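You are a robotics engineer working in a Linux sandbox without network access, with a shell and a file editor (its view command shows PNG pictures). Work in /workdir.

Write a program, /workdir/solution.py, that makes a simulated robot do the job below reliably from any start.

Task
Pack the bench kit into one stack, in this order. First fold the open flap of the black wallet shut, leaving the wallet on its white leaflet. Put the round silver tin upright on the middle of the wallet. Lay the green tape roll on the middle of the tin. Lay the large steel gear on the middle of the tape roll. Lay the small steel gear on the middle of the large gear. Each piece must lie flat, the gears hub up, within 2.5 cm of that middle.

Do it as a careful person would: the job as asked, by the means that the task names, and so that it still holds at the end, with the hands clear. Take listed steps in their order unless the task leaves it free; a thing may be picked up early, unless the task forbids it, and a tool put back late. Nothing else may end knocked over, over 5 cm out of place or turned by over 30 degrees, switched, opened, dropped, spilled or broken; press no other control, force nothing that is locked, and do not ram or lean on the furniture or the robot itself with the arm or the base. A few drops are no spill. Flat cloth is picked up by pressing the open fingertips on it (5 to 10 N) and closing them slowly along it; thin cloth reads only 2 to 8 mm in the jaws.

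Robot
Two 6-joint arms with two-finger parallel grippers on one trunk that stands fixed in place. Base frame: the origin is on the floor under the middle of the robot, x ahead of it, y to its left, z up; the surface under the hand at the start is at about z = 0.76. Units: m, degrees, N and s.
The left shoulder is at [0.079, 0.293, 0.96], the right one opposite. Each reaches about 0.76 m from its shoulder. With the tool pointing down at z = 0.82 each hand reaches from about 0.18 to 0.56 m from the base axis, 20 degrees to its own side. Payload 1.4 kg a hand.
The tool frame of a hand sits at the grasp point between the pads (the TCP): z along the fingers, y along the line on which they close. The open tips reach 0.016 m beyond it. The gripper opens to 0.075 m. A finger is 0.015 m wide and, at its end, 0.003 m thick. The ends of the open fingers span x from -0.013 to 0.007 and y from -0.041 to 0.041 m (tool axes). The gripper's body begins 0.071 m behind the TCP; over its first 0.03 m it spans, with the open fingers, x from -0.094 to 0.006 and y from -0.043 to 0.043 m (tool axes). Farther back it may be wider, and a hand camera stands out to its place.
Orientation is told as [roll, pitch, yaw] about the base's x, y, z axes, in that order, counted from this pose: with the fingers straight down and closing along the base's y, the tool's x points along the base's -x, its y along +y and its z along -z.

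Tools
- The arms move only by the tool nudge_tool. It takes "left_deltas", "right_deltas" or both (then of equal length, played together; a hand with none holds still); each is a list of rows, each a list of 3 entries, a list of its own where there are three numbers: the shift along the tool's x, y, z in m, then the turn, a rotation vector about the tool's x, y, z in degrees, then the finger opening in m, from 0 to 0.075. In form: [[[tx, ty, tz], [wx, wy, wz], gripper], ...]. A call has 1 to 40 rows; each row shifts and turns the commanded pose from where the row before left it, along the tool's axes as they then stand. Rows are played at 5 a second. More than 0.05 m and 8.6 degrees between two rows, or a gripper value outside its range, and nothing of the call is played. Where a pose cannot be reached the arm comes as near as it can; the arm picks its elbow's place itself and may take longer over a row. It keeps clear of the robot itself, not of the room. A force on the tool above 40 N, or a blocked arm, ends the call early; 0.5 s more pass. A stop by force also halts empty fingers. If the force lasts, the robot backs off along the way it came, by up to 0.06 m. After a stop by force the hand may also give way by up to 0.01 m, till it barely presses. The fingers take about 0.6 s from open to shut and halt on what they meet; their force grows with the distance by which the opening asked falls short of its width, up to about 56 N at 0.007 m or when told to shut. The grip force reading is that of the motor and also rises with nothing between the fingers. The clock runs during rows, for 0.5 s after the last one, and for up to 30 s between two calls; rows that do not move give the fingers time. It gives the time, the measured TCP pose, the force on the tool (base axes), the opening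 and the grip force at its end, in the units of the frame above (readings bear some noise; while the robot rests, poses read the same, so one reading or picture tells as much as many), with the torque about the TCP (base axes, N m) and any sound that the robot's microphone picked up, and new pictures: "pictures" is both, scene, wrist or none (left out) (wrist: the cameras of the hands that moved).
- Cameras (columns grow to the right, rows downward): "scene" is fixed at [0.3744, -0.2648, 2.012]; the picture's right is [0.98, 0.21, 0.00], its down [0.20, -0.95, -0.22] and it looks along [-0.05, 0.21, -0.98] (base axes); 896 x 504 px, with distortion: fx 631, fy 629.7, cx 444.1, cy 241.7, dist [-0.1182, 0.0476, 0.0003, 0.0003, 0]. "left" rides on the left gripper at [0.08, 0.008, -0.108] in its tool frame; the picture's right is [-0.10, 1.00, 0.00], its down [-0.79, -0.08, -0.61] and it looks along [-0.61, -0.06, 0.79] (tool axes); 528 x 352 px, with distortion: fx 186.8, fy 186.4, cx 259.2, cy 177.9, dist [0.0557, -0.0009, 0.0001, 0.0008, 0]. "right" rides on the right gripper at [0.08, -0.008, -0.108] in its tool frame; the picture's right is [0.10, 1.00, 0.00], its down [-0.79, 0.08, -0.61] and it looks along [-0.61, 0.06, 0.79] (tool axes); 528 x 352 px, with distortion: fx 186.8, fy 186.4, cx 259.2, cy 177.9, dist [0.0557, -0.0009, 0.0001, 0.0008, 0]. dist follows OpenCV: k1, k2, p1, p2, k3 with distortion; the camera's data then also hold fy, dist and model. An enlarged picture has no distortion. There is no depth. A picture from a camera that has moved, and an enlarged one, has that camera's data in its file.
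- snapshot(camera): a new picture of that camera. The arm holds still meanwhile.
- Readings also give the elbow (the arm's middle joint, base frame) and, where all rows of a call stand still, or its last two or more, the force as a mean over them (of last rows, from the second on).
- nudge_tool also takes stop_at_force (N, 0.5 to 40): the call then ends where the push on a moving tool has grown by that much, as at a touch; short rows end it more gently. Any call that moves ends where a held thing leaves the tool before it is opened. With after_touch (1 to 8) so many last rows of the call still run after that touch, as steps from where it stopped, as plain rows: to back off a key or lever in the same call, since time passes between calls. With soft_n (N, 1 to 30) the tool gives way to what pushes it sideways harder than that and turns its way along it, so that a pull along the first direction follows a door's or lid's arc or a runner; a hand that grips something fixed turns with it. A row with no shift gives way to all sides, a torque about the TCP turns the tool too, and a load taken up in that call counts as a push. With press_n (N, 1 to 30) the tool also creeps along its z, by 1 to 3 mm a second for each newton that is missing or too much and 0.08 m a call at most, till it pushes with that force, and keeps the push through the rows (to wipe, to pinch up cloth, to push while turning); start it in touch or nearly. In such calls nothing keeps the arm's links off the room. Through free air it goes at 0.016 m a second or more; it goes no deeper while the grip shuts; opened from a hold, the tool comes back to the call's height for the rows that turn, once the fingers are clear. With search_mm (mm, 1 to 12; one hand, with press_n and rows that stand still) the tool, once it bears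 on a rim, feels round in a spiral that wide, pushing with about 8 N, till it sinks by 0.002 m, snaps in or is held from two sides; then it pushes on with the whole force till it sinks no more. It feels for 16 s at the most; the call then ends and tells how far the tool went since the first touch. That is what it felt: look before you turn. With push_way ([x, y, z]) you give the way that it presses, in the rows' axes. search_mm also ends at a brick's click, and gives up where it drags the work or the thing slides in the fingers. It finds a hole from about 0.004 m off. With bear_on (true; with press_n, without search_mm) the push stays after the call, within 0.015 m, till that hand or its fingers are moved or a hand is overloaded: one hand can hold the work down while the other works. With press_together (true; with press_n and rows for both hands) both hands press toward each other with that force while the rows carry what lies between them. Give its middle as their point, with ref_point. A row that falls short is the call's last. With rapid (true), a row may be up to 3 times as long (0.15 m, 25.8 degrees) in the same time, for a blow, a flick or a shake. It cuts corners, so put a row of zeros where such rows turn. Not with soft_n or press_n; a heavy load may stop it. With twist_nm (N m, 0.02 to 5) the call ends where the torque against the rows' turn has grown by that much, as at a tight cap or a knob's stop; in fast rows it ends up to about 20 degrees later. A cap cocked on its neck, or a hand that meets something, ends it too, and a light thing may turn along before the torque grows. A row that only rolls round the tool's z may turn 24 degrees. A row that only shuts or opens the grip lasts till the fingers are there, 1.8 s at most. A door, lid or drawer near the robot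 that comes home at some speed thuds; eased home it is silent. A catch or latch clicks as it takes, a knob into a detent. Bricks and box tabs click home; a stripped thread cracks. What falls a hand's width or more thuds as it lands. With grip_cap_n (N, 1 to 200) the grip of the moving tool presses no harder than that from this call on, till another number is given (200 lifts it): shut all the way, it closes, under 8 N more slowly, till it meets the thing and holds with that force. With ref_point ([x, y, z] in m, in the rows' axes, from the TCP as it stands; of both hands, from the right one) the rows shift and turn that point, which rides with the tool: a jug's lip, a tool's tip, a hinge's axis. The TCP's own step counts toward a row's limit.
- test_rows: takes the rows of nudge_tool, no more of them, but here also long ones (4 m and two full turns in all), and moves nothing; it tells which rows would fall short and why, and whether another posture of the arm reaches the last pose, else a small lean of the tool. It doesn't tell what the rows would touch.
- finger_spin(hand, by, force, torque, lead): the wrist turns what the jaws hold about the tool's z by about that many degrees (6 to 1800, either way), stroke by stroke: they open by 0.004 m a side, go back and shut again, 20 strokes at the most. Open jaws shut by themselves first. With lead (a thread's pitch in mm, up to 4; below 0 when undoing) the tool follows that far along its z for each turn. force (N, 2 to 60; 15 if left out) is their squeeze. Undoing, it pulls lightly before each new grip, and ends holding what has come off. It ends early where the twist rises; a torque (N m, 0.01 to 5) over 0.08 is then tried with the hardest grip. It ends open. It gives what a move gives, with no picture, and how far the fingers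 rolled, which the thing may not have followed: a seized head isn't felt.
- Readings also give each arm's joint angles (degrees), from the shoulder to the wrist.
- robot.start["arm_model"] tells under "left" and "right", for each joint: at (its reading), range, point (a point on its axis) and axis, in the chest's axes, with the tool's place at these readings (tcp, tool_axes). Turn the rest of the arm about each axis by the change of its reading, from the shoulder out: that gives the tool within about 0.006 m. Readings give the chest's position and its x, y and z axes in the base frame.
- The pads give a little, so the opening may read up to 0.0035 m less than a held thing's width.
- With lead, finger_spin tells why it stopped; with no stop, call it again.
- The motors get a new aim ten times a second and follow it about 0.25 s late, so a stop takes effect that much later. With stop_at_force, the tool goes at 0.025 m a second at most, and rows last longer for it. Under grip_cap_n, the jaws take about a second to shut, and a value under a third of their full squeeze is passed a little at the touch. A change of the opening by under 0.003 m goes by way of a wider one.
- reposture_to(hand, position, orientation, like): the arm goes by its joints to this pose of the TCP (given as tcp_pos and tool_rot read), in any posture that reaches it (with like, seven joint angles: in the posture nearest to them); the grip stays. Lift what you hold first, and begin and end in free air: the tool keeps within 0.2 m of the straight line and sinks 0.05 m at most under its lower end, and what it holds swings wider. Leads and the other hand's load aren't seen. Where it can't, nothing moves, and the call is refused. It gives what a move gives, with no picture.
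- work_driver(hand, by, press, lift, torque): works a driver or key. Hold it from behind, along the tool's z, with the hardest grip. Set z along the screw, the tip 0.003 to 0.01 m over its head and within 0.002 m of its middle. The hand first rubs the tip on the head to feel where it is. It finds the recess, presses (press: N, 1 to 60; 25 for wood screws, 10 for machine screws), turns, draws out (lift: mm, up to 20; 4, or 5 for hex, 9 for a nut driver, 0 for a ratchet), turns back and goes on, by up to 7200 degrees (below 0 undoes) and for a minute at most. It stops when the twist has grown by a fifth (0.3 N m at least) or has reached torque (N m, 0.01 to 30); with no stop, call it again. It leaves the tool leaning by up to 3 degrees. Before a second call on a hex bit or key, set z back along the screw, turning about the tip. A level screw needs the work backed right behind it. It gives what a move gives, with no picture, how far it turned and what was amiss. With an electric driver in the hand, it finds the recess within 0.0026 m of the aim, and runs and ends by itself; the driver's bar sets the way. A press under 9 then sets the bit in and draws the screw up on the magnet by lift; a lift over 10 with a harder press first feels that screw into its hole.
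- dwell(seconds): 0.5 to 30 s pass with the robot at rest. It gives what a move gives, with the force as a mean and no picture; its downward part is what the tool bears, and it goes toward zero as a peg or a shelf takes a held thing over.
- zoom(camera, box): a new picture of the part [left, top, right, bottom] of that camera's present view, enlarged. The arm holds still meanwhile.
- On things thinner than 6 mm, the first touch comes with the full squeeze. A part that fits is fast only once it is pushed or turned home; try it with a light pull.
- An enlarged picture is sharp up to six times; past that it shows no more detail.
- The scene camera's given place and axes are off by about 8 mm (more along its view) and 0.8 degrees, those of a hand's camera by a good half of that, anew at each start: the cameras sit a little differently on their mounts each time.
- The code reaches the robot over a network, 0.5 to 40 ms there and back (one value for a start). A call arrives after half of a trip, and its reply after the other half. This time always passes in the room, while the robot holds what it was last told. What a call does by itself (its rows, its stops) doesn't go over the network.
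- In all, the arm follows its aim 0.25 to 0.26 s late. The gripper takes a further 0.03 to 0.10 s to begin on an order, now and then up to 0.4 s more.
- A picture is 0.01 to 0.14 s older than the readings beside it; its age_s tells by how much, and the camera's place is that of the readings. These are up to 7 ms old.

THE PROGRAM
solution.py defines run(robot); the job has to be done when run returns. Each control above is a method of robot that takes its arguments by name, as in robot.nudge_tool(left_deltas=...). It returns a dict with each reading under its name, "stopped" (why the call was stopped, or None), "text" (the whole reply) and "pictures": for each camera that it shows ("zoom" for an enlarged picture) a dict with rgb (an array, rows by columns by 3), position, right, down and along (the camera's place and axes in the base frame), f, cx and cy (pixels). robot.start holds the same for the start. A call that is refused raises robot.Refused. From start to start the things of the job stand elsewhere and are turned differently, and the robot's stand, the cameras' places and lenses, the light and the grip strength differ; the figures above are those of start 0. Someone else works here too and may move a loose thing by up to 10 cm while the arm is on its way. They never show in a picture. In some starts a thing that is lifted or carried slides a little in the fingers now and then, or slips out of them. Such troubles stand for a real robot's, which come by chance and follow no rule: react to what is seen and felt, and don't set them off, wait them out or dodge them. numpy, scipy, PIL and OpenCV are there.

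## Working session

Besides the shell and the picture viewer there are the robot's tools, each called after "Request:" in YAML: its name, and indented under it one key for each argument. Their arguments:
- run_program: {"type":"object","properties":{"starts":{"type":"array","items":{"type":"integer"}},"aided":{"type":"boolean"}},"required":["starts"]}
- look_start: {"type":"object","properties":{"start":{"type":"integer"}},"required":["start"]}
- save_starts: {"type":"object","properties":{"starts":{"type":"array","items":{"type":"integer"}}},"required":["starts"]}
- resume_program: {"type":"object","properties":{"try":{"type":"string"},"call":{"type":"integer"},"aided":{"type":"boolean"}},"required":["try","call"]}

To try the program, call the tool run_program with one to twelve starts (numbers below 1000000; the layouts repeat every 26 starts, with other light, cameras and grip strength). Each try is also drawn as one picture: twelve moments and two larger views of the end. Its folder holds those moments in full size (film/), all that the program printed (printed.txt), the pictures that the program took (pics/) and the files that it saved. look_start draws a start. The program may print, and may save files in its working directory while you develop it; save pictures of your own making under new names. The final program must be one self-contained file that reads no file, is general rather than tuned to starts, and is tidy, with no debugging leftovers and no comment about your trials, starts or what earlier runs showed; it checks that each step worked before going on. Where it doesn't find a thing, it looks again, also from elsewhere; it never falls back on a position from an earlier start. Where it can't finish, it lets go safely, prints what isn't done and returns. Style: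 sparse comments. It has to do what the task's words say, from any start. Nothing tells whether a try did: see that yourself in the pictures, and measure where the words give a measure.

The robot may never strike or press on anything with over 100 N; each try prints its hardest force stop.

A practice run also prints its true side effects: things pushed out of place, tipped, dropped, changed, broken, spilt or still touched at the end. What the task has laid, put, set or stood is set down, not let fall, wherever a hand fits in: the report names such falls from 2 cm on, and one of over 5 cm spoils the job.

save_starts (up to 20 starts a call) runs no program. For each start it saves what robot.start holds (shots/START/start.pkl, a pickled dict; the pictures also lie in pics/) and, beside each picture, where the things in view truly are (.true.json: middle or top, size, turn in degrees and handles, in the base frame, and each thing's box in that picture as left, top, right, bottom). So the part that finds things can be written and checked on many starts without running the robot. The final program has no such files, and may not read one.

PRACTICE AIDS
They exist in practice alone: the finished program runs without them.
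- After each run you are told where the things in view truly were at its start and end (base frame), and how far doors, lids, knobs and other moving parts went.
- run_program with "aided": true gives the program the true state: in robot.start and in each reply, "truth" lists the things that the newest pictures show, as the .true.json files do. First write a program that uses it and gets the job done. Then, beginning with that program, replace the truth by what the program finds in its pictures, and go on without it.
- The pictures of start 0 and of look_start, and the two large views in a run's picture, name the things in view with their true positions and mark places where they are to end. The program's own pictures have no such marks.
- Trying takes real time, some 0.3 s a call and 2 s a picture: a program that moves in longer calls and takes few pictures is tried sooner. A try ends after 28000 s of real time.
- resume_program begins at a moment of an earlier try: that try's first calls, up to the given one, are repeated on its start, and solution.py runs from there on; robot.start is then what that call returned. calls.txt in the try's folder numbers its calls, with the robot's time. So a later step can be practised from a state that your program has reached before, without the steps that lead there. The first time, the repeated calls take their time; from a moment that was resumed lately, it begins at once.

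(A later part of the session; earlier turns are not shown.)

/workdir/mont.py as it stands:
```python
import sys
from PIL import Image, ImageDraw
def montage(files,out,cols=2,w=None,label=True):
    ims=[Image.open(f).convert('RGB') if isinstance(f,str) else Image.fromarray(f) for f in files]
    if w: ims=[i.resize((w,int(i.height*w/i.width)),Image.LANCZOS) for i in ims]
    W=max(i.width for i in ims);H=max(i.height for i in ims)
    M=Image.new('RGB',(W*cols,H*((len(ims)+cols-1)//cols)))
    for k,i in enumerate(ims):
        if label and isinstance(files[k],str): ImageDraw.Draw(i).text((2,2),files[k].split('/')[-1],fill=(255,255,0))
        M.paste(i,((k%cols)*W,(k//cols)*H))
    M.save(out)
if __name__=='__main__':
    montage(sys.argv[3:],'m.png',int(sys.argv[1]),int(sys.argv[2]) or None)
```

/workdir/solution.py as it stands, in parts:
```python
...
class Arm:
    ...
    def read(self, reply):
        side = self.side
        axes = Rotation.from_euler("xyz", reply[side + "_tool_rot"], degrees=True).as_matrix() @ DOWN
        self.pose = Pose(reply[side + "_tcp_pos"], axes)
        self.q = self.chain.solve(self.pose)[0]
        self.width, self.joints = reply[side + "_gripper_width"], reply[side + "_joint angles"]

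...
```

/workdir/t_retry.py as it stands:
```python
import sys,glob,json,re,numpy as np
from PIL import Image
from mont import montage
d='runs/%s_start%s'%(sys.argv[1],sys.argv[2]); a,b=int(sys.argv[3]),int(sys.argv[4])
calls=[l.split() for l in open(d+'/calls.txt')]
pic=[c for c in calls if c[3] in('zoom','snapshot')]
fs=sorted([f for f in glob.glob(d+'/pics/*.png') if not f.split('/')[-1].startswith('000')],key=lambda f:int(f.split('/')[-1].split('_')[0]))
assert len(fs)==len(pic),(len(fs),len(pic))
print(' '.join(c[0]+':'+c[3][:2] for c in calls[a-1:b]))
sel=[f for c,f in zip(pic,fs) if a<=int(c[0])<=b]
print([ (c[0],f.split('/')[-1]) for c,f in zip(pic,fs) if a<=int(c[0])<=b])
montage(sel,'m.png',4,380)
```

```bash
cd /workdir && python3 t_retry.py 058 206 255 285 && cp m.png m206.png; python3 t_retry.py 058 209 205 250 && cp m.png m209.png; cat runs/058_start206/printed.txt; cat runs/058_start209/printed.txt; sed -n 1,400p task.py
```

```text
255:zo 256:nu 257:nu 258:nu 259:nu 260:sn 261:zo 262:zo 263:te 264:re 265:nu 266:nu 267:nu 268:nu 269:nu 270:nu 271:zo 272:nu 273:zo 274:nu 275:nu 276:sn 277:zo 278:zo 279:te 280:re 281:nu 282:nu 283:nu 284:nu 285:nu
[('255', '291_zoom.png'), ('260', '296_scene.png'), ('261', '297_zoom.png'), ('262', '298_zoom.png'), ('271', '307_zoom.png'), ('273', '309_zoom.png'), ('276', '313_scene.png'), ('277', '314_zoom.png'), ('278', '315_zoom.png')]
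205:nu 206:zo 207:nu 208:nu 209:nu 210:dw 211:nu 212:sn 213:zo 214:zo 215:zo 216:te 217:te 218:re 219:nu 220:nu 221:nu 222:nu 223:nu 224:zo 225:nu 226:zo 227:nu 228:nu 229:nu 230:nu 231:nu 232:nu 233:nu 234:dw 235:nu 236:nu 237:nu 238:nu 239:nu 240:nu 241:nu 242:nu 243:dw 244:nu 245:sn 246:zo 247:zo 248:te 249:re 250:nu
[('206', '239_zoom.png'), ('212', '245_scene.png'), ('213', '246_zoom.png'), ('214', '247_zoom.png'), ('215', '248_zoom.png'), ('224', '257_zoom.png'), ('226', '260_zoom.png'), ('245', '280_scene.png'), ('246', '281_zoom.png'), ('247', '282_zoom.png')]
The wallet is shut and all four pieces are stacked on it.
The wallet is shut and all four pieces are stacked on it.
from eyes import *

STEEP = 112
LOOM = 40
CORNER = np.array([0.0065, 0, 0.0155])
TIP_GAP = {TIN: 0.008, TAPE: 0.004, LARGE: 0.0012, SMALL: 0.0012}
CRAMPED = [3, 12, 24, 34], [22, 8, 2.5, 0]
TRIM = {TIN: 0, TAPE: 0.006, LARGE: 0.0025, SMALL: 0}


def around(angle):
    """The angles that a flap may have by now; it rises when the base is pressed down."""
    return angle + np.arange(-28, 8, 7)


def grip_pose(piece, foot, heading, tilt):
    """The hand's pose for holding a piece that stands at foot."""
    axes = tool_axes(heading, tilt)
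    pos = foot - axes @ [-0.002, 0, 0.008 if piece.teeth else 0.002]
    return Pose([*pos[:2], foot[2] + TIP_GAP[piece] - (axes @ CORNER)[2]], axes)


def forward_of(pose):
    return unit(np.cross(pose.axes[:, 1], UP))


def lookout(grip):
    """Where the hand's camera has a good view of what is to be gripped."""
    return moved(grip, 0.075 * UP - 0.02 * forward_of(grip))


def plan_grip(arms, piece, foot, seat, ground, failed):
    """The arm, heading and tilts for taking a piece from its foot to a seat without tipping it, or None."""
    plans = []
    for arm, tilt in product(arms, range(6, 49, 3)):
        farthest = seat + arm.drift + 0.01 * unit((seat - arm.chain.points[0]) * [1, 1, 0])
        ends = {extra: grip_pose(piece, farthest, arm.heading(seat), tilt + extra) for extra in (0, 2, 4, 6, 9)}
        rooms = {extra: arm.chain.margin(end, moved(end, 0.02 * UP)) for extra, end in ends.items()}
        for turned in range(-60, 61, 15) if max(rooms.values()) > 3 else ():
            heading = arm.heading(foot) + turned
            start = grip_pose(piece, foot, heading, tilt)
            near = arm.chain.margin(*(moved(start, arm.drift + up * UP) for up in (0, 0.04)))
            if near > 3:
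                cloud = [start.apply(HULL), arm.chain.forearm(start)]
                cloud += [cloud[0] - 0.035 * forward_of(start)] * (piece is TIN)
                outward = turned * arm.outward < 0
                cost = (ground.risk(np.vstack(cloud)) + LOOM * ground.looming(cloud[0])
                        + np.interp(tilt, [6, 24, 39, 48], [3.6, 0, 3, 8]) + abs(turned) * (0.3 if outward else 0.1)
                        + 3 * sum(other is arm and abs(way - heading) < 10 for other, way in failed))
                plans += [(cost + 3 * extra + np.interp(min(near, far), *CRAMPED), arm, heading, tilt, extra)
                          for extra, far in rooms.items() if far > 3]
    blocked = set()
    for _, arm, heading, tilt, extra in sorted(plans, key=lambda plan: plan[0]):
        if (arm, heading, tilt) not in blocked:
            grip = grip_pose(piece, foot + arm.drift - [0.012, 0, 0.003], heading, tilt)
            back = forward_of(grip) * (-0.035 if piece is TIN else 0)
            if arm.reaches(arm.drawn_in(lookout(grip)), arm.drawn_in(moved(grip, back)), arm.drawn_in(grip)):
                return arm, heading, tilt, tilt + extra
            log("   blocked", arm.side, heading - arm.heading(foot), tilt)  #D
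            blocked |= {(arm, heading, more) for more in range(tilt, 49)}
    return None


def free_spot(arms, piece, places, ground):
    """A bare spot between known places on the bench that both hands reach well."""
    patch = box_points([-1, -1, 0], [1, 1, 0], 0.25) * (piece.radius + 0.025)
    spots = [np.r_[(a + t * (b - a))[:2], TABLE] for a, b in product(places, repeat=2) for t in (0, 0.25, 0.5)]
    return min(spots, key=lambda spot: ground.risk(spot + patch)
               + 300 * sum(abs(np.linalg.norm((spot - arm.chain.points[0])[:2]) - 0.45) for arm in arms))


class Folding:
    """Shuts the wallet: one hand pins its base while a finger of the other swings the flap over.

    A steep flap pushes an unpinned wallet along, so a hand on its own takes it the rest of the way in a pinch.
    """

    def __init__(self, eyes):
        self.eyes, self.arms = eyes, eyes.arms
        self.home, self.restored, self.room = None, 0, 0

    def run(self):
        angles, pressed, trouble = WIDE_OPEN, False, "it did not stay shut"
        for _ in range(14):
            try:
                wallet = self.eyes.find_wallet(angles)
                arm = min(self.arms, key=lambda arm: np.linalg.norm(wallet.pos - arm.chain.points[0]))
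                sight = self.eyes.inspect_wallet(arm, angles)
                if sight.angle > 55:
                    self.home, angles, pressed = self.home or wallet, ANY_ANGLE, False
                    self.home = tamper(self.home)  #D
                    self.fold(arm, sight)
                elif sight.angle > (10 if pressed else 4):
                    self.press(arm, sight)
                    pressed = True
                elif not self.restore(arm, sight):
                    return
            except Failed as error:
                fail(error)  #D
                trouble = error
                for arm in self.arms:
                    arm.back_off()
        raise Failed(f"folding the wallet did not work: {trouble}")

    def fold(self, first, sight):
        wallet, angle = self.eyes.wallet, sight.angle
        hinge = Pose([*sight.pose.pos[:2], wallet.pos[2]], wallet.axes)
        ground = Ground(self.eyes.scene, wallet.pos, wallet.pos)
        for x, radius in ((-0.08, 0.075), (-0.04, 0.075), (0, 0.055), (-0.055 * np.cos(np.radians(angle)), 0.05)):
            ground.clear(wallet.apply(np.array([x, 0, 0])), radius)
        ground.plan.origin += (hinge.pos - wallet.pos)[:2]
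        pinch = angle < STEEP + 15 and plan_pinch(first, hinge, angle, ground)
        if pinch:
            log("PINCH", pinch.info)  #D
            self.turn_over(pinch, self.come_near(pinch, sight, None, ground))
            return
        stroke, hold, until = plan_fold(self.arms, hinge, angle, ground, self.room)
        log(stroke.info, hold and hold.info, until)  #D
        other, last = stroke.arm.other, 25
        if hold:
            stroke.arm.park()
            self.pin(other, (sight if first is other else self.eyes.inspect_wallet(other, around(angle))).at(hold))
        else:
            other.park()
            if angle > STEEP + 7 and plan_pinch(first, hinge, STEEP + 5, ground):
                last = STEEP
        self.swing(stroke, self.come_near(stroke, sight, hold, ground), last, hold and until)

    def come_near(self, plan, sight, hold, ground):
        """Sight the wallet anew in the posture of the work, because the arm's errors change with it."""
        arm, angle = plan.arm, sight.angle
        arm.opening = OPEN
        arm.travel(viewpoint(arm, sight.at(plan.entry(angle)[0]), sight.pose, angle, hold, ground))
        sight = self.eyes.see_wallet(arm, sight.pose, around(angle), 0.045)
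        if sight.score < 0.55:
            raise Failed("the flap is not where it was seen")
        return sight

    def pin(self, arm, pose, opening=0.0):
        arm.opening = opening
        arm.travel(moved(pose, 0.04 * UP))
        if not arm.lower(pose.pos, 0.015):
            raise Failed("the hand did not meet the wallet")
        arm.press(0.002)
        log("pinned", (arm.pose.pos - pose.pos) * 1e3, arm.force)  #D

    def swing(self, stroke, sight, last, pinned_until):
        arm = stroke.arm
        outside, under = (sight.at(pose) for pose in stroke.entry(sight.angle))
        if arm.chain.margin(outside, under) < 2.5:
            self.room = stroke.room + 5
            raise Failed("the flap is farther off than it seemed")
        arm.move(arm.drawn_in(moved(outside, 0.04 * UP)), moved(outside, 0.012 * UP))
        arm.lower(outside.pos)
        peek(self.eyes, self.eyes.wallet.pos, "outside")  #D
        for t in (0.3, 0.6, 0.85, 1):
            arm.follow(moved(outside, t * (under.pos - outside.pos)))
        log("under", (arm.pose.pos - under.pos) * 1e3, arm.force)  #D
        peek(self.eyes, self.eyes.wallet.pos, "under")  #D
        for angle in np.linspace(sight.angle, last, 2 + int((sight.angle - last) / 7.5)):
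            if pinned_until and angle < pinned_until:
                peek(self.eyes, self.eyes.wallet.pos, "leave")  #D
                arm.other.withdraw()
                pinned_until = None
            pose = sight.at(stroke.at(angle, np.interp(angle, [35, 70], [0.01, 0])))
            if arm.chain.margin(pose) < 3:
                self.room = stroke.room + 5
                break
            arm.follow(pose)
        arm.move(arm.drawn_in(moved(arm.here, 0.03 * UP + 0.02 * sight.pose.axes[:, 0])), free=False)
        arm.back_off()
        arm.other.back_off()

    def turn_over(self, pinch, sight):
        arm = pinch.arm
        outside, astride = (sight.at(pose) for pose in pinch.entry(sight.angle))
        arm.move(arm.drawn_in(moved(outside, 0.03 * UP)), outside)
        arm.follow(astride)
        peek(self.eyes, self.eyes.wallet.pos, "astride")  #D
        try:
            arm.grip(0, grip_cap_n=10)
            log("pinched", arm.width * 1e3, (arm.pose.pos - astride.pos) * 1e3)  #D
            if arm.width < 0.003:
                raise Failed("the fingers missed the flap")
            for angle in np.linspace(sight.angle, pinch.until, 8)[1:]:
                arm.follow(sight.at(pinch.at(angle)))
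                peek(self.eyes, self.eyes.wallet.pos, "turn")  #D
        finally:
            arm.grip(0.045)
            arm.shift(-0.05 * arm.axes[:, 2], free=False)

    def press(self, arm, sight):
        """Ease the half-shut flap home with the fingertips."""
        spots = [sight.pose.apply(flap_frame(a).apply(np.array([0.075, 0, THICK]))) for a in np.linspace(sight.angle, 0, 7)]
        axes = sight.skew.T @ arm.upright([spots[-1], spots[0] + 0.04 * UP])
        poses = [Pose(spot - 0.016 * axes[:, 2], axes) for spot in spots]
        arm.opening = 0.0
        arm.travel(moved(poses[0], 0.03 * UP))
        for pose in poses[:-1]:
            arm.follow(moved(pose, 0.006 * UP))
        arm.lower(poses[-1].pos, 0.015, 0.0015)
        log("pressed", (arm.pose.pos - poses[-1].pos) * 1e3, arm.force)  #D
        arm.shift(0.04 * UP)

    def strayed(self):
        """The shift and the turn that would take the wallet back to where it lay before the folding."""
        wallet, home = self.eyes.wallet, self.home or self.eyes.wallet
        return home.apply(MIDDLE) - wallet.apply(MIDDLE), turn_of(home.axes @ wallet.axes.T)

    def restore(self, arm, sight):
        """Slide the shut wallet and its leaflet back if the folding has dragged them; False if it has not."""
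        back, spin = self.strayed()
        log("dragged", back * 1e3, np.degrees(spin[2]))  #D
        if np.linalg.norm(back) < 0.028 and abs(spin[2]) < 0.3 or self.restored == 2:
            return False
        self.restored += 1
        middle = sight.pose.apply(MIDDLE)
        axes = turn(-spin / 2) @ sight.skew.T @ arm.upright([middle, middle + back, middle + 0.05 * UP])
        self.pin(arm, Pose(middle - 0.016 * axes[:, 2], axes), 0.04)
        peek(self.eyes, self.eyes.wallet.pos, "restore")  #D
        arm.move(Pose(arm.pose.pos + back - 0.006 * UP, turn(spin) @ arm.axes), step=0.004, free=False)
        peek(self.eyes, self.eyes.wallet.pos, "restored")  #D
        arm.shift(0.04 * UP)
        return True


class Carry:
    """Takes one piece to its seat on the stack or, if no hand reaches both, to where the other can take it."""

    def __init__(self, eyes, piece, foot, seat, failed):
        ground = Ground(eyes.scene, eyes.wallet.pos, foot)
        ground.clear(foot, piece.radius + 0.012)
        plan = plan_grip(eyes.arms, piece, foot, seat, ground, failed)
        nearest = min(eyes.arms, key=lambda arm: np.linalg.norm(seat - arm.chain.points[0]))
        self.relay = plan is None or plan[0] is not nearest and plan[3] > plan[2]
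        if self.relay:
            seat = free_spot(eyes.arms, piece, [seat, *eyes.places.values()], ground)
            log("RELAY", seat)  #D
            plan = plan_grip(eyes.arms, piece, foot, seat, ground, failed)
            if plan is None or np.linalg.norm(seat - foot) < 0.03:
                raise Failed(f"no hand reaches both the {piece.name} and the stack")
        self.arm, self.heading, self.tilt, self.end_tilt = plan
        failed.append((self.arm, self.heading))
        log("PLAN", piece.name, self.arm.side, self.heading - self.arm.heading(foot), self.tilt, self.end_tilt)  #D
        self.eyes, self.piece, self.foot, self.seat = eyes, piece, foot + self.arm.drift, seat + self.arm.drift
        self.held = self.taken = None
        # An off-centre load can make the wallet creep on its leaflet, so the stack is kept near its middle line.
        across = eyes.wallet.axes[:, 1]
        self.trim = across * np.clip((eyes.wallet.pos - seat) @ across, -TRIM[piece], TRIM[piece])
        log("trim", self.trim * 1e3)  #D

    def run(self):
        try:
            self.pick()
            if self.relay:
                self.hand_over()
            else:
                self.place()
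        except Failed:
            if self.taken:
                self.set_down(self.taken)
            raise
        finally:
            if self.taken:
                self.release()

    def hand_over(self):
        arm, taken = self.arm, self.taken
        spin = turn(np.radians(arm.heading(self.seat) - self.heading) * UP)
        self.set_down(Pose([*self.seat[:2], taken.pos[2]], spin @ taken.axes))
        self.eyes.places[self.piece] = self.seat - arm.drift

    def grip_for(self, sight):
        lean = Pose(sight.pose.pos, turn(righting(UP, sight.pose.axes[:, 2])))
        return sight.command(lean @ grip_pose(self.piece, np.zeros(3), self.heading, self.tilt))

    def spot(self, guess, within):
        seen = self.eyes.see(self.arm, self.piece, guess, within)
        return seen and level_sight(self.arm, seen)

    def pick(self):
        arm, piece = self.arm, self.piece
        grip = grip_pose(piece, self.foot, self.heading, self.tilt)
        back = -forward_of(grip)
        arm.opening = OPEN
        arm.travel(arm.drawn_in(lookout(grip)))
        sight = self.spot(Pose(self.foot), 0.04)
        if not sight:
            raise Failed(f"the {piece.name} is not where it was seen")
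        # The tin only just fits the jaws, so they come at it from behind.
        offset = 0.035 * back + 0.006 * UP if piece is TIN else (piece.height + 0.008) * UP
        ready = moved(self.grip_for(sight), offset)
        arm.move(arm.drawn_in(moved(ready, 0.035 * UP)), ready, step=0.015)
        arm.settle(ready.pos, 0.002, 0.004, 1)
        first, sight = sight, self.spot(sight.expected(arm), 0.008)
        if not sight or np.linalg.norm(righting(*(s.expected(arm).axes[:, 2] for s in (first, sight)))) > 0.12:
            raise Failed(f"the {piece.name} has moved")
        grip = self.grip_for(sight)
        if piece is TIN:
            for way in (0.028, 0.018, 0.009, 0):
                arm.settle(grip.pos + way * back, 0.0009, 0.004, 2)
        else:
            arm.opening = min(OPEN, 2 * piece.radius + 0.018)
            arm.settle(np.r_[grip.pos[:2], arm.pose.pos[2]], 0.002, 0.01, 1)
            arm.lower(grip.pos)
        if arm.pose.pos[2] > grip.pos[2] + 0.0065:
            raise Failed(f"the fingers did not get down beside the {piece.name}")
        log("at grip", (arm.pose.pos - grip.pos) * 1e3, arm.force)  #D
        self.taken, self.held = arm.here, arm.pose.inverse() @ sight.expected(arm)
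        self.held.pos[1] = 0
        arm.grip(0, grip_cap_n=35)
        log("gripped", arm.width * 1e3)  #D
        if arm.width > 2 * piece.radius + 0.002:
            arm.shift(0.003 * UP, free=False)
        self.check_grip()
        arm.shift(0.035 * UP, step=0.012)

    def check_grip(self):
        if abs(self.arm.width + 0.0015 - 2 * self.piece.radius) > 0.005:
            raise Failed(f"the {self.piece.name} is not properly in the fingers")

    def look(self, guess, within):
        """Measure the piece in the hand and sight the seat below it, if that shows, in one picture."""
        arm, piece, eyes = self.arm, self.piece, self.eyes
        self.check_grip()
        below = None if piece is TIN else PIECES[PIECES.index(piece) - 1]
        top = Pose(below.height * UP if below else SEAT)
        under, hanging = guess @ top.inverse(), arm.pose @ self.held
        rim = circle(below.radius + within, 0, 0.02)[:, :3] if below else Wallet(0).slabs[0].apply(Wallet.rim[::9, :3])
        points = np.vstack([under.apply(rim), hanging.apply(circle(piece.radius, piece.face, 0.02)[:, :3])])
        view = eyes.hand_view(arm, points, 0.012 if below else 0.02)
        hanging = eyes.see(arm, piece, hanging, 0.006, view)
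        if not hanging:
            raise Failed(f"the {piece.name} has slid too far in the fingers")
        self.held = arm.pose.inverse() @ hanging
        view.cover(*map(hanging.apply, piece.hulls))
        if below:
            seen = eyes.see(arm, below, under, within, view)
            sight = seen and level_sight(arm, seen)
        else:
            sight = eyes.see_wallet(arm, under, [0], within, view)
            # The tin hides more of the wallet as it nears, so a weaker fit will do to bear out the last one.
            agrees = within < 0.01 and np.linalg.norm(sight.expected(arm).pos - under.pos) < 0.004
            sight = sight if sight.score > (0.65 if agrees else 0.8) else None
        if not sight:
            return None
        sight.pose = sight.pose @ top
        return sight

    def over(self, sight, gap, axes):
        """Where the tool has to be, in that attitude, for the piece to hang that high over its seat."""
        return Pose(sight.pose.pos + self.trim + gap * UP - sight.skew @ axes @ self.held.pos, axes)

    def approach(self):
        """Carry the piece to where the camera sees the seat past it."""
        arm, wallet = self.arm, self.eyes.wallet
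        end = grip_pose(self.piece, self.seat, arm.heading(self.seat), self.end_tilt)
        # The leaflet curls over the hinge, so from that side only the wallet's far end can be sighted.
        curled = self.piece is TIN and wallet.axes[:, 0] @ forward_of(end) < -0.4
        for height in (0.11, 0.13) if curled else (0.05, 0.1):
            arm.carry(arm.drawn_in(moved(end, height * (UP - 0.03 * (self.end_tilt - 27) * forward_of(end)))))
            sight = self.look(Pose(self.seat, wallet.axes), 0.035)
            if sight:
                drift = (sight.pose.pos - self.seat) * [1, 1, 0]
                arm.drift, self.seat = arm.drift + drift, self.seat + drift
                log("drift", arm.side, arm.drift * 1e3)  #D
                return sight, curled
        raise Failed("the stack is not where it was seen")

    def place(self):
        """Bring the piece to within a hair of its seat; pressing it on would drag the stack."""
        arm, piece, sight, curled = self.arm, self.piece, None, False
        most_aside, most_gap = {TIN: 0.006, SMALL: 0.0035}.get(piece, 0.005), 0.0055
        for _ in range(12):
            if not sight:
                sight, curled = self.approach()
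            tip = righting((arm.pose @ self.held).axes[:, 2], sight.expected(arm).axes[:, 2])
            dip = piece.radius * max(0, np.linalg.norm(tip) - (0.08 if piece is SMALL else 0.04))
            miss = self.over(sight, dip, arm.pose.axes).pos - arm.pose.pos
            aside, level, gap = np.hypot(*miss[:2]), np.linalg.norm(tip) < 0.24, -miss[2]
            log("place", _, "miss", miss * 1e3, "tip", np.degrees(tip)[:2])  #D
            if level and gap < most_gap and aside < most_aside:
                return
            if level and gap < 0.034 and aside < (0.005 + 0.4 * gap if gap > 0.008 else most_aside):
                arm.ease(arm.pose.pos + miss, 0.0047)
                most_gap = min(most_gap + 0.0008, 0.009)
            else:
                self.line_up(sight, tip)
            fresh = self.look(sight.expected(arm), 0.008)
            if not curled:
                sight = fresh if fresh and np.linalg.norm(fresh.pose.pos - sight.pose.pos) < 0.01 else None
        raise Failed(f"the {piece.name} could not be lined up with the stack")

    def line_up(self, sight, tip):
        """Hang the piece a little over its seat, leaning only as much as keeps the arm from full stretch."""
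        arm, choices = self.arm, []
        for pitch in np.linspace(-0.16, 0.16, 17):
            seated = self.over(sight, 0, turn(tip) @ arm.pose.axes @ turn([0, pitch, 0]))
            q, room = arm.chain.solve(seated)
            if room > 3 and seated.apply(BODY)[:, 2].min() > TABLE + 0.025:
```

```bash
cd /workdir && python3 - <<'E'
s=open('task.py').read()
s=s.replace("STEEP = 112\nLOOM = 40\n","STEEP = 112\n").replace("LOOM * ground.looming","30 * ground.looming")
open('task.py','w').write(s)
E
python3 build.py /workdir/cand.py && diff cand.py solution.py; python3 -m pyflakes cand.py 2>/dev/null | head; sed -n 400,560p task.py
```

```text
1927 lines
1021,1022c1021
<         self.bulky = self.without(bulky, wallet, 0.23, 0.035)
<         self.tall = self.without(self.busy.copy(), spot, 0.21, 0.035) + 1.5 * self.bulky
---
>         self.tall = self.without(self.busy.copy(), spot, 0.21, 0.035) + 1.5 * self.without(bulky, wallet, 0.23, 0.035)
1042,1045d1040
<     def looming(self, points):
<         """From 0 to 1, how near the nearest point comes to anything bulky, which may be wider above its foot."""
<         return float(sample(self.bulky, (points[:, :2] - self.plan.origin) / self.plan.step).max())
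< 
1521,1522c1516,1517
<                 cost = (ground.risk(np.vstack(cloud)) + 30 * ground.looming(cloud[0])
<                         + np.interp(tilt, [6, 24, 39, 48], [3.6, 0, 3, 8]) + abs(turned) * (0.3 if outward else 0.1)
---
>                 cost = (ground.risk(np.vstack(cloud)) + np.interp(tilt, [6, 24, 39, 48], [3.6, 0, 3, 8])
>                         + abs(turned) * (0.3 if outward else 0.1)
                choices.append((np.interp(room, [3, 12, 22], [20, 7, 0]) + 400 * pitch ** 2, q))
        if not choices:
            raise Failed(f"the {self.piece.name} cannot be laid level from this grip")
        q = min(choices, key=lambda choice: choice[0])[1]
        pose = arm.chain.forward(q + [0, 0.022 / arm.chain.slopes(q)[1, 2], 0, 0, 0, 0])
        rise = pose.pos[2] - arm.pose.pos[2]
        between = moved(arm.here, rise * UP) if rise > 0 else moved(pose, -rise / 2 * UP)
        arm.move(between, pose, step=0.01)

    def set_down(self, pose):
        """Stand the piece, if it is still held, where the hand in that pose has it on the bench."""
        arm = self.arm
        arm.grip(0)
        if arm.width > 0.006 and np.linalg.norm(arm.pose.pos - pose.pos) > 0.01:
            arm.move(arm.drawn_in(moved(arm.here, 0.03 * UP)))
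            arm.carry(moved(pose, 0.04 * UP))
            arm.lower(pose.pos, 0.008)

    def release(self):
        arm, back = self.arm, -forward_of(self.arm.pose)
        if arm.width < 0.006:
            arm.back_off()
            return
        arm.grip(max(2 * self.piece.radius, arm.width) + 0.012)
        first = moved(arm.here, 0.006 * UP + 0.03 * back if self.piece is TIN else 0.02 * UP)
        arm.move(first, step=0.006, free=False)
        arm.move(arm.drawn_in(moved(first, 0.035 * UP + 0.02 * back)))


class Job:
    def __init__(self, robot):
        self.arms = [Arm(robot, "left"), Arm(robot, "right")]
        self.arms[1].other, self.arms[0].other = self.arms
        self.eyes = Eyes(robot, self.arms)
        self.folding, self.done = Folding(self.eyes), 0

    def run(self):
        self.eyes.park()
        for arm in self.arms:
            self.eyes.calibrate(arm)
        self.folding.run()
        self.done = 1
        self.stack()

    def stack(self):
        begun, trouble, tried = 0, "it did not stay in place", {piece: [] for piece in PIECES}
        for _ in range(14):
            try:
                laid, seat, stray = self.eyes.count_stacked(begun)
                self.done = 1 + laid
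                if laid == len(PIECES):
                    return
                piece, begun = PIECES[laid], max(begun, laid + 1)
                foot = self.eyes.find(piece) if stray is None else stray
                Carry(self.eyes, piece, foot, seat, tried[piece]).run()
            except Failed as error:
                fail(error)  #D
                trouble = error
                for arm in self.arms:
                    arm.back_off()
        raise Failed(trouble)


def run(robot):
    job = Job(robot)
    try:
        job.run()
        print("The wallet is shut and all four pieces are stacked on it.")
        slid = np.linalg.norm(job.folding.strayed()[0])
        if slid > 0.045:
            print(f"Not done: keeping the wallet in its place on the leaflet (it has slid {100 * slid:.0f} cm).")
    except (Failed, robot.Refused) as error:
        steps = ["folding the wallet"] + [f"stacking the {piece.name}" for piece in PIECES]
        print(f"Not done: {', '.join(steps[job.done:])} ({error}).")
        for arm in job.arms:
            with suppress(Failed, robot.Refused):
                arm.back_off()
                arm.park()
```

View /workdir/m206.png

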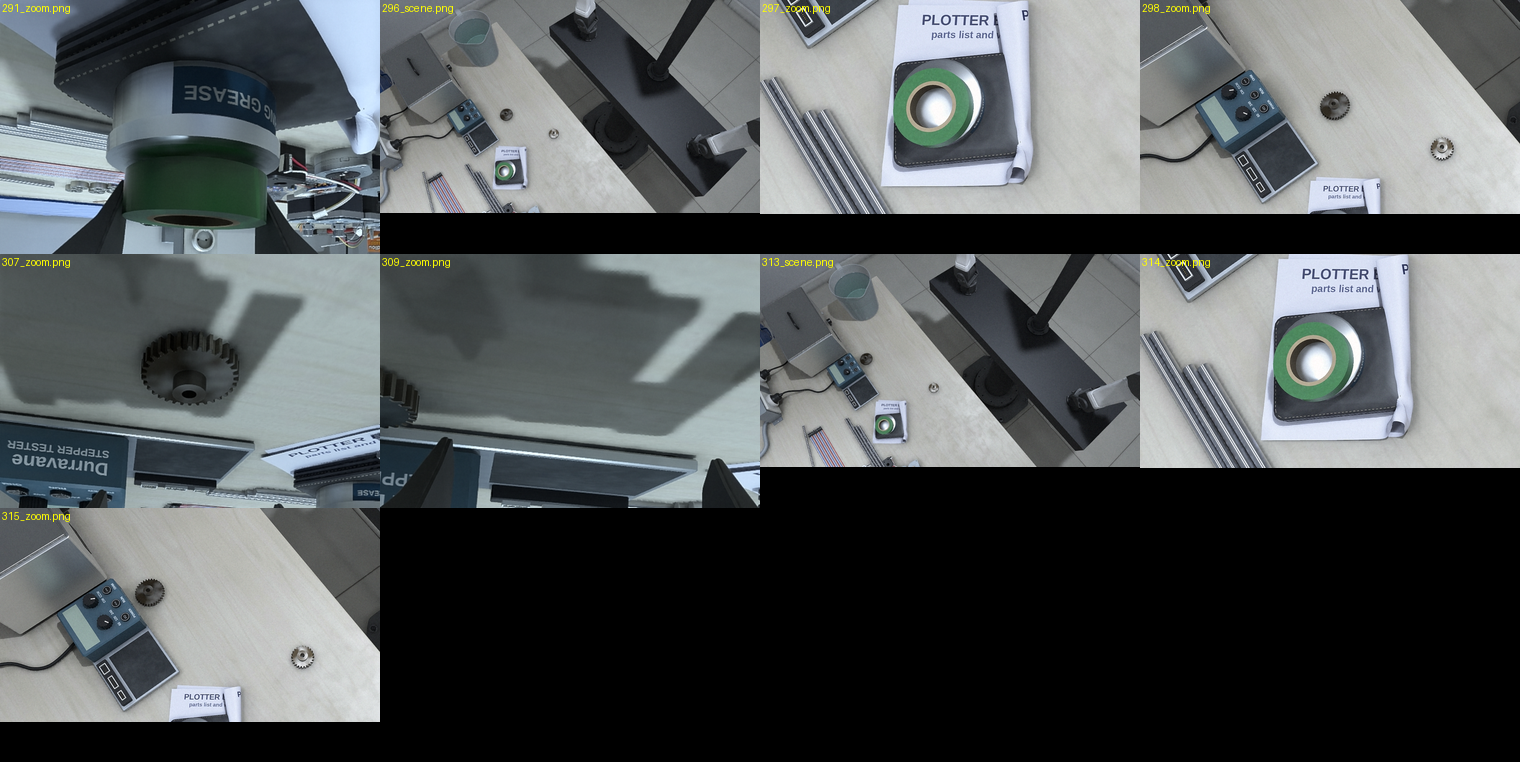

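View /workdir/m209.png

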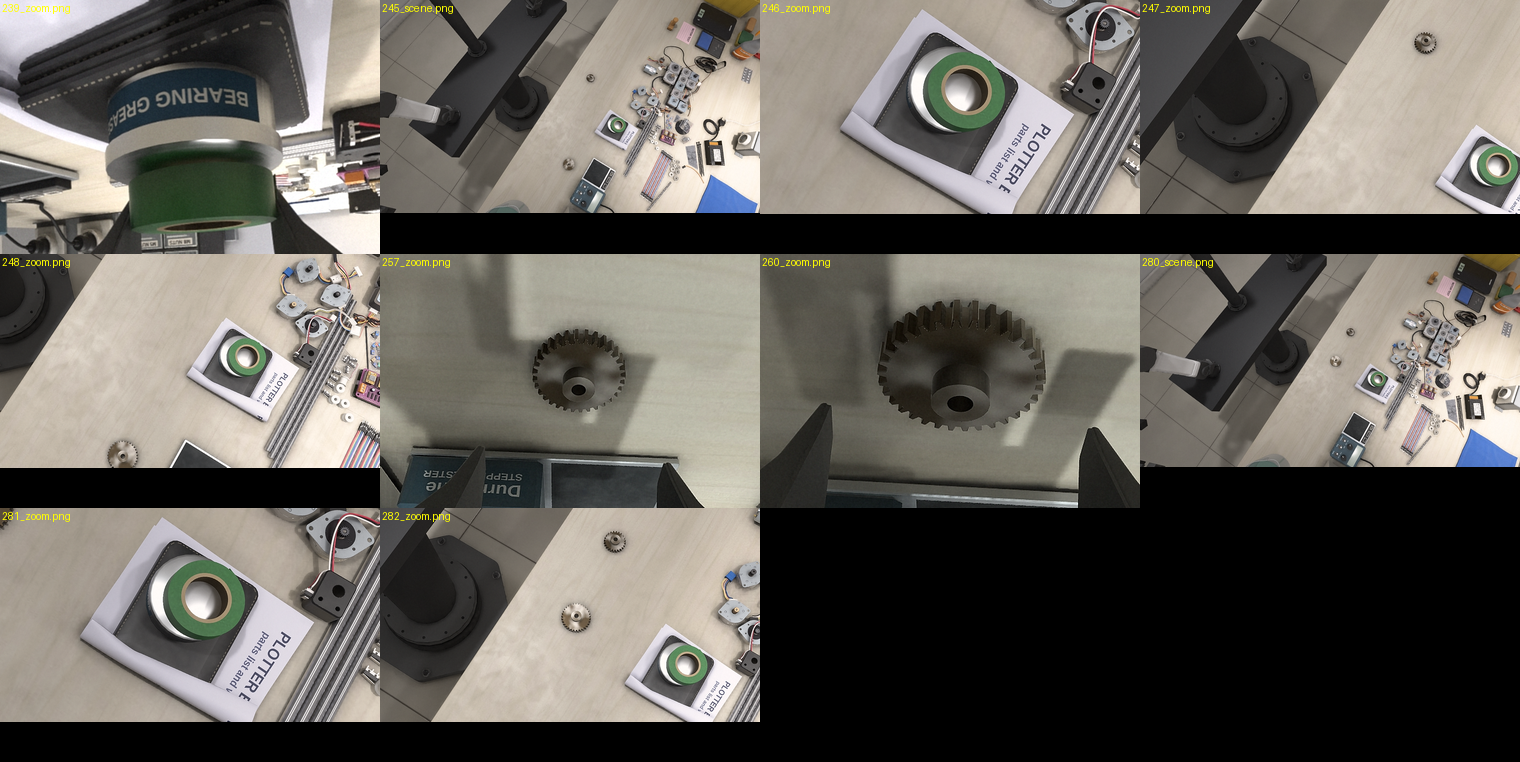

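```bash
cd /workdir && cp cand.py solution.py && cp cand.py old/solution_run059.py && python3 -c "import ast;ast.parse(open('solution.py').read())"
```

```text
(no output)
```

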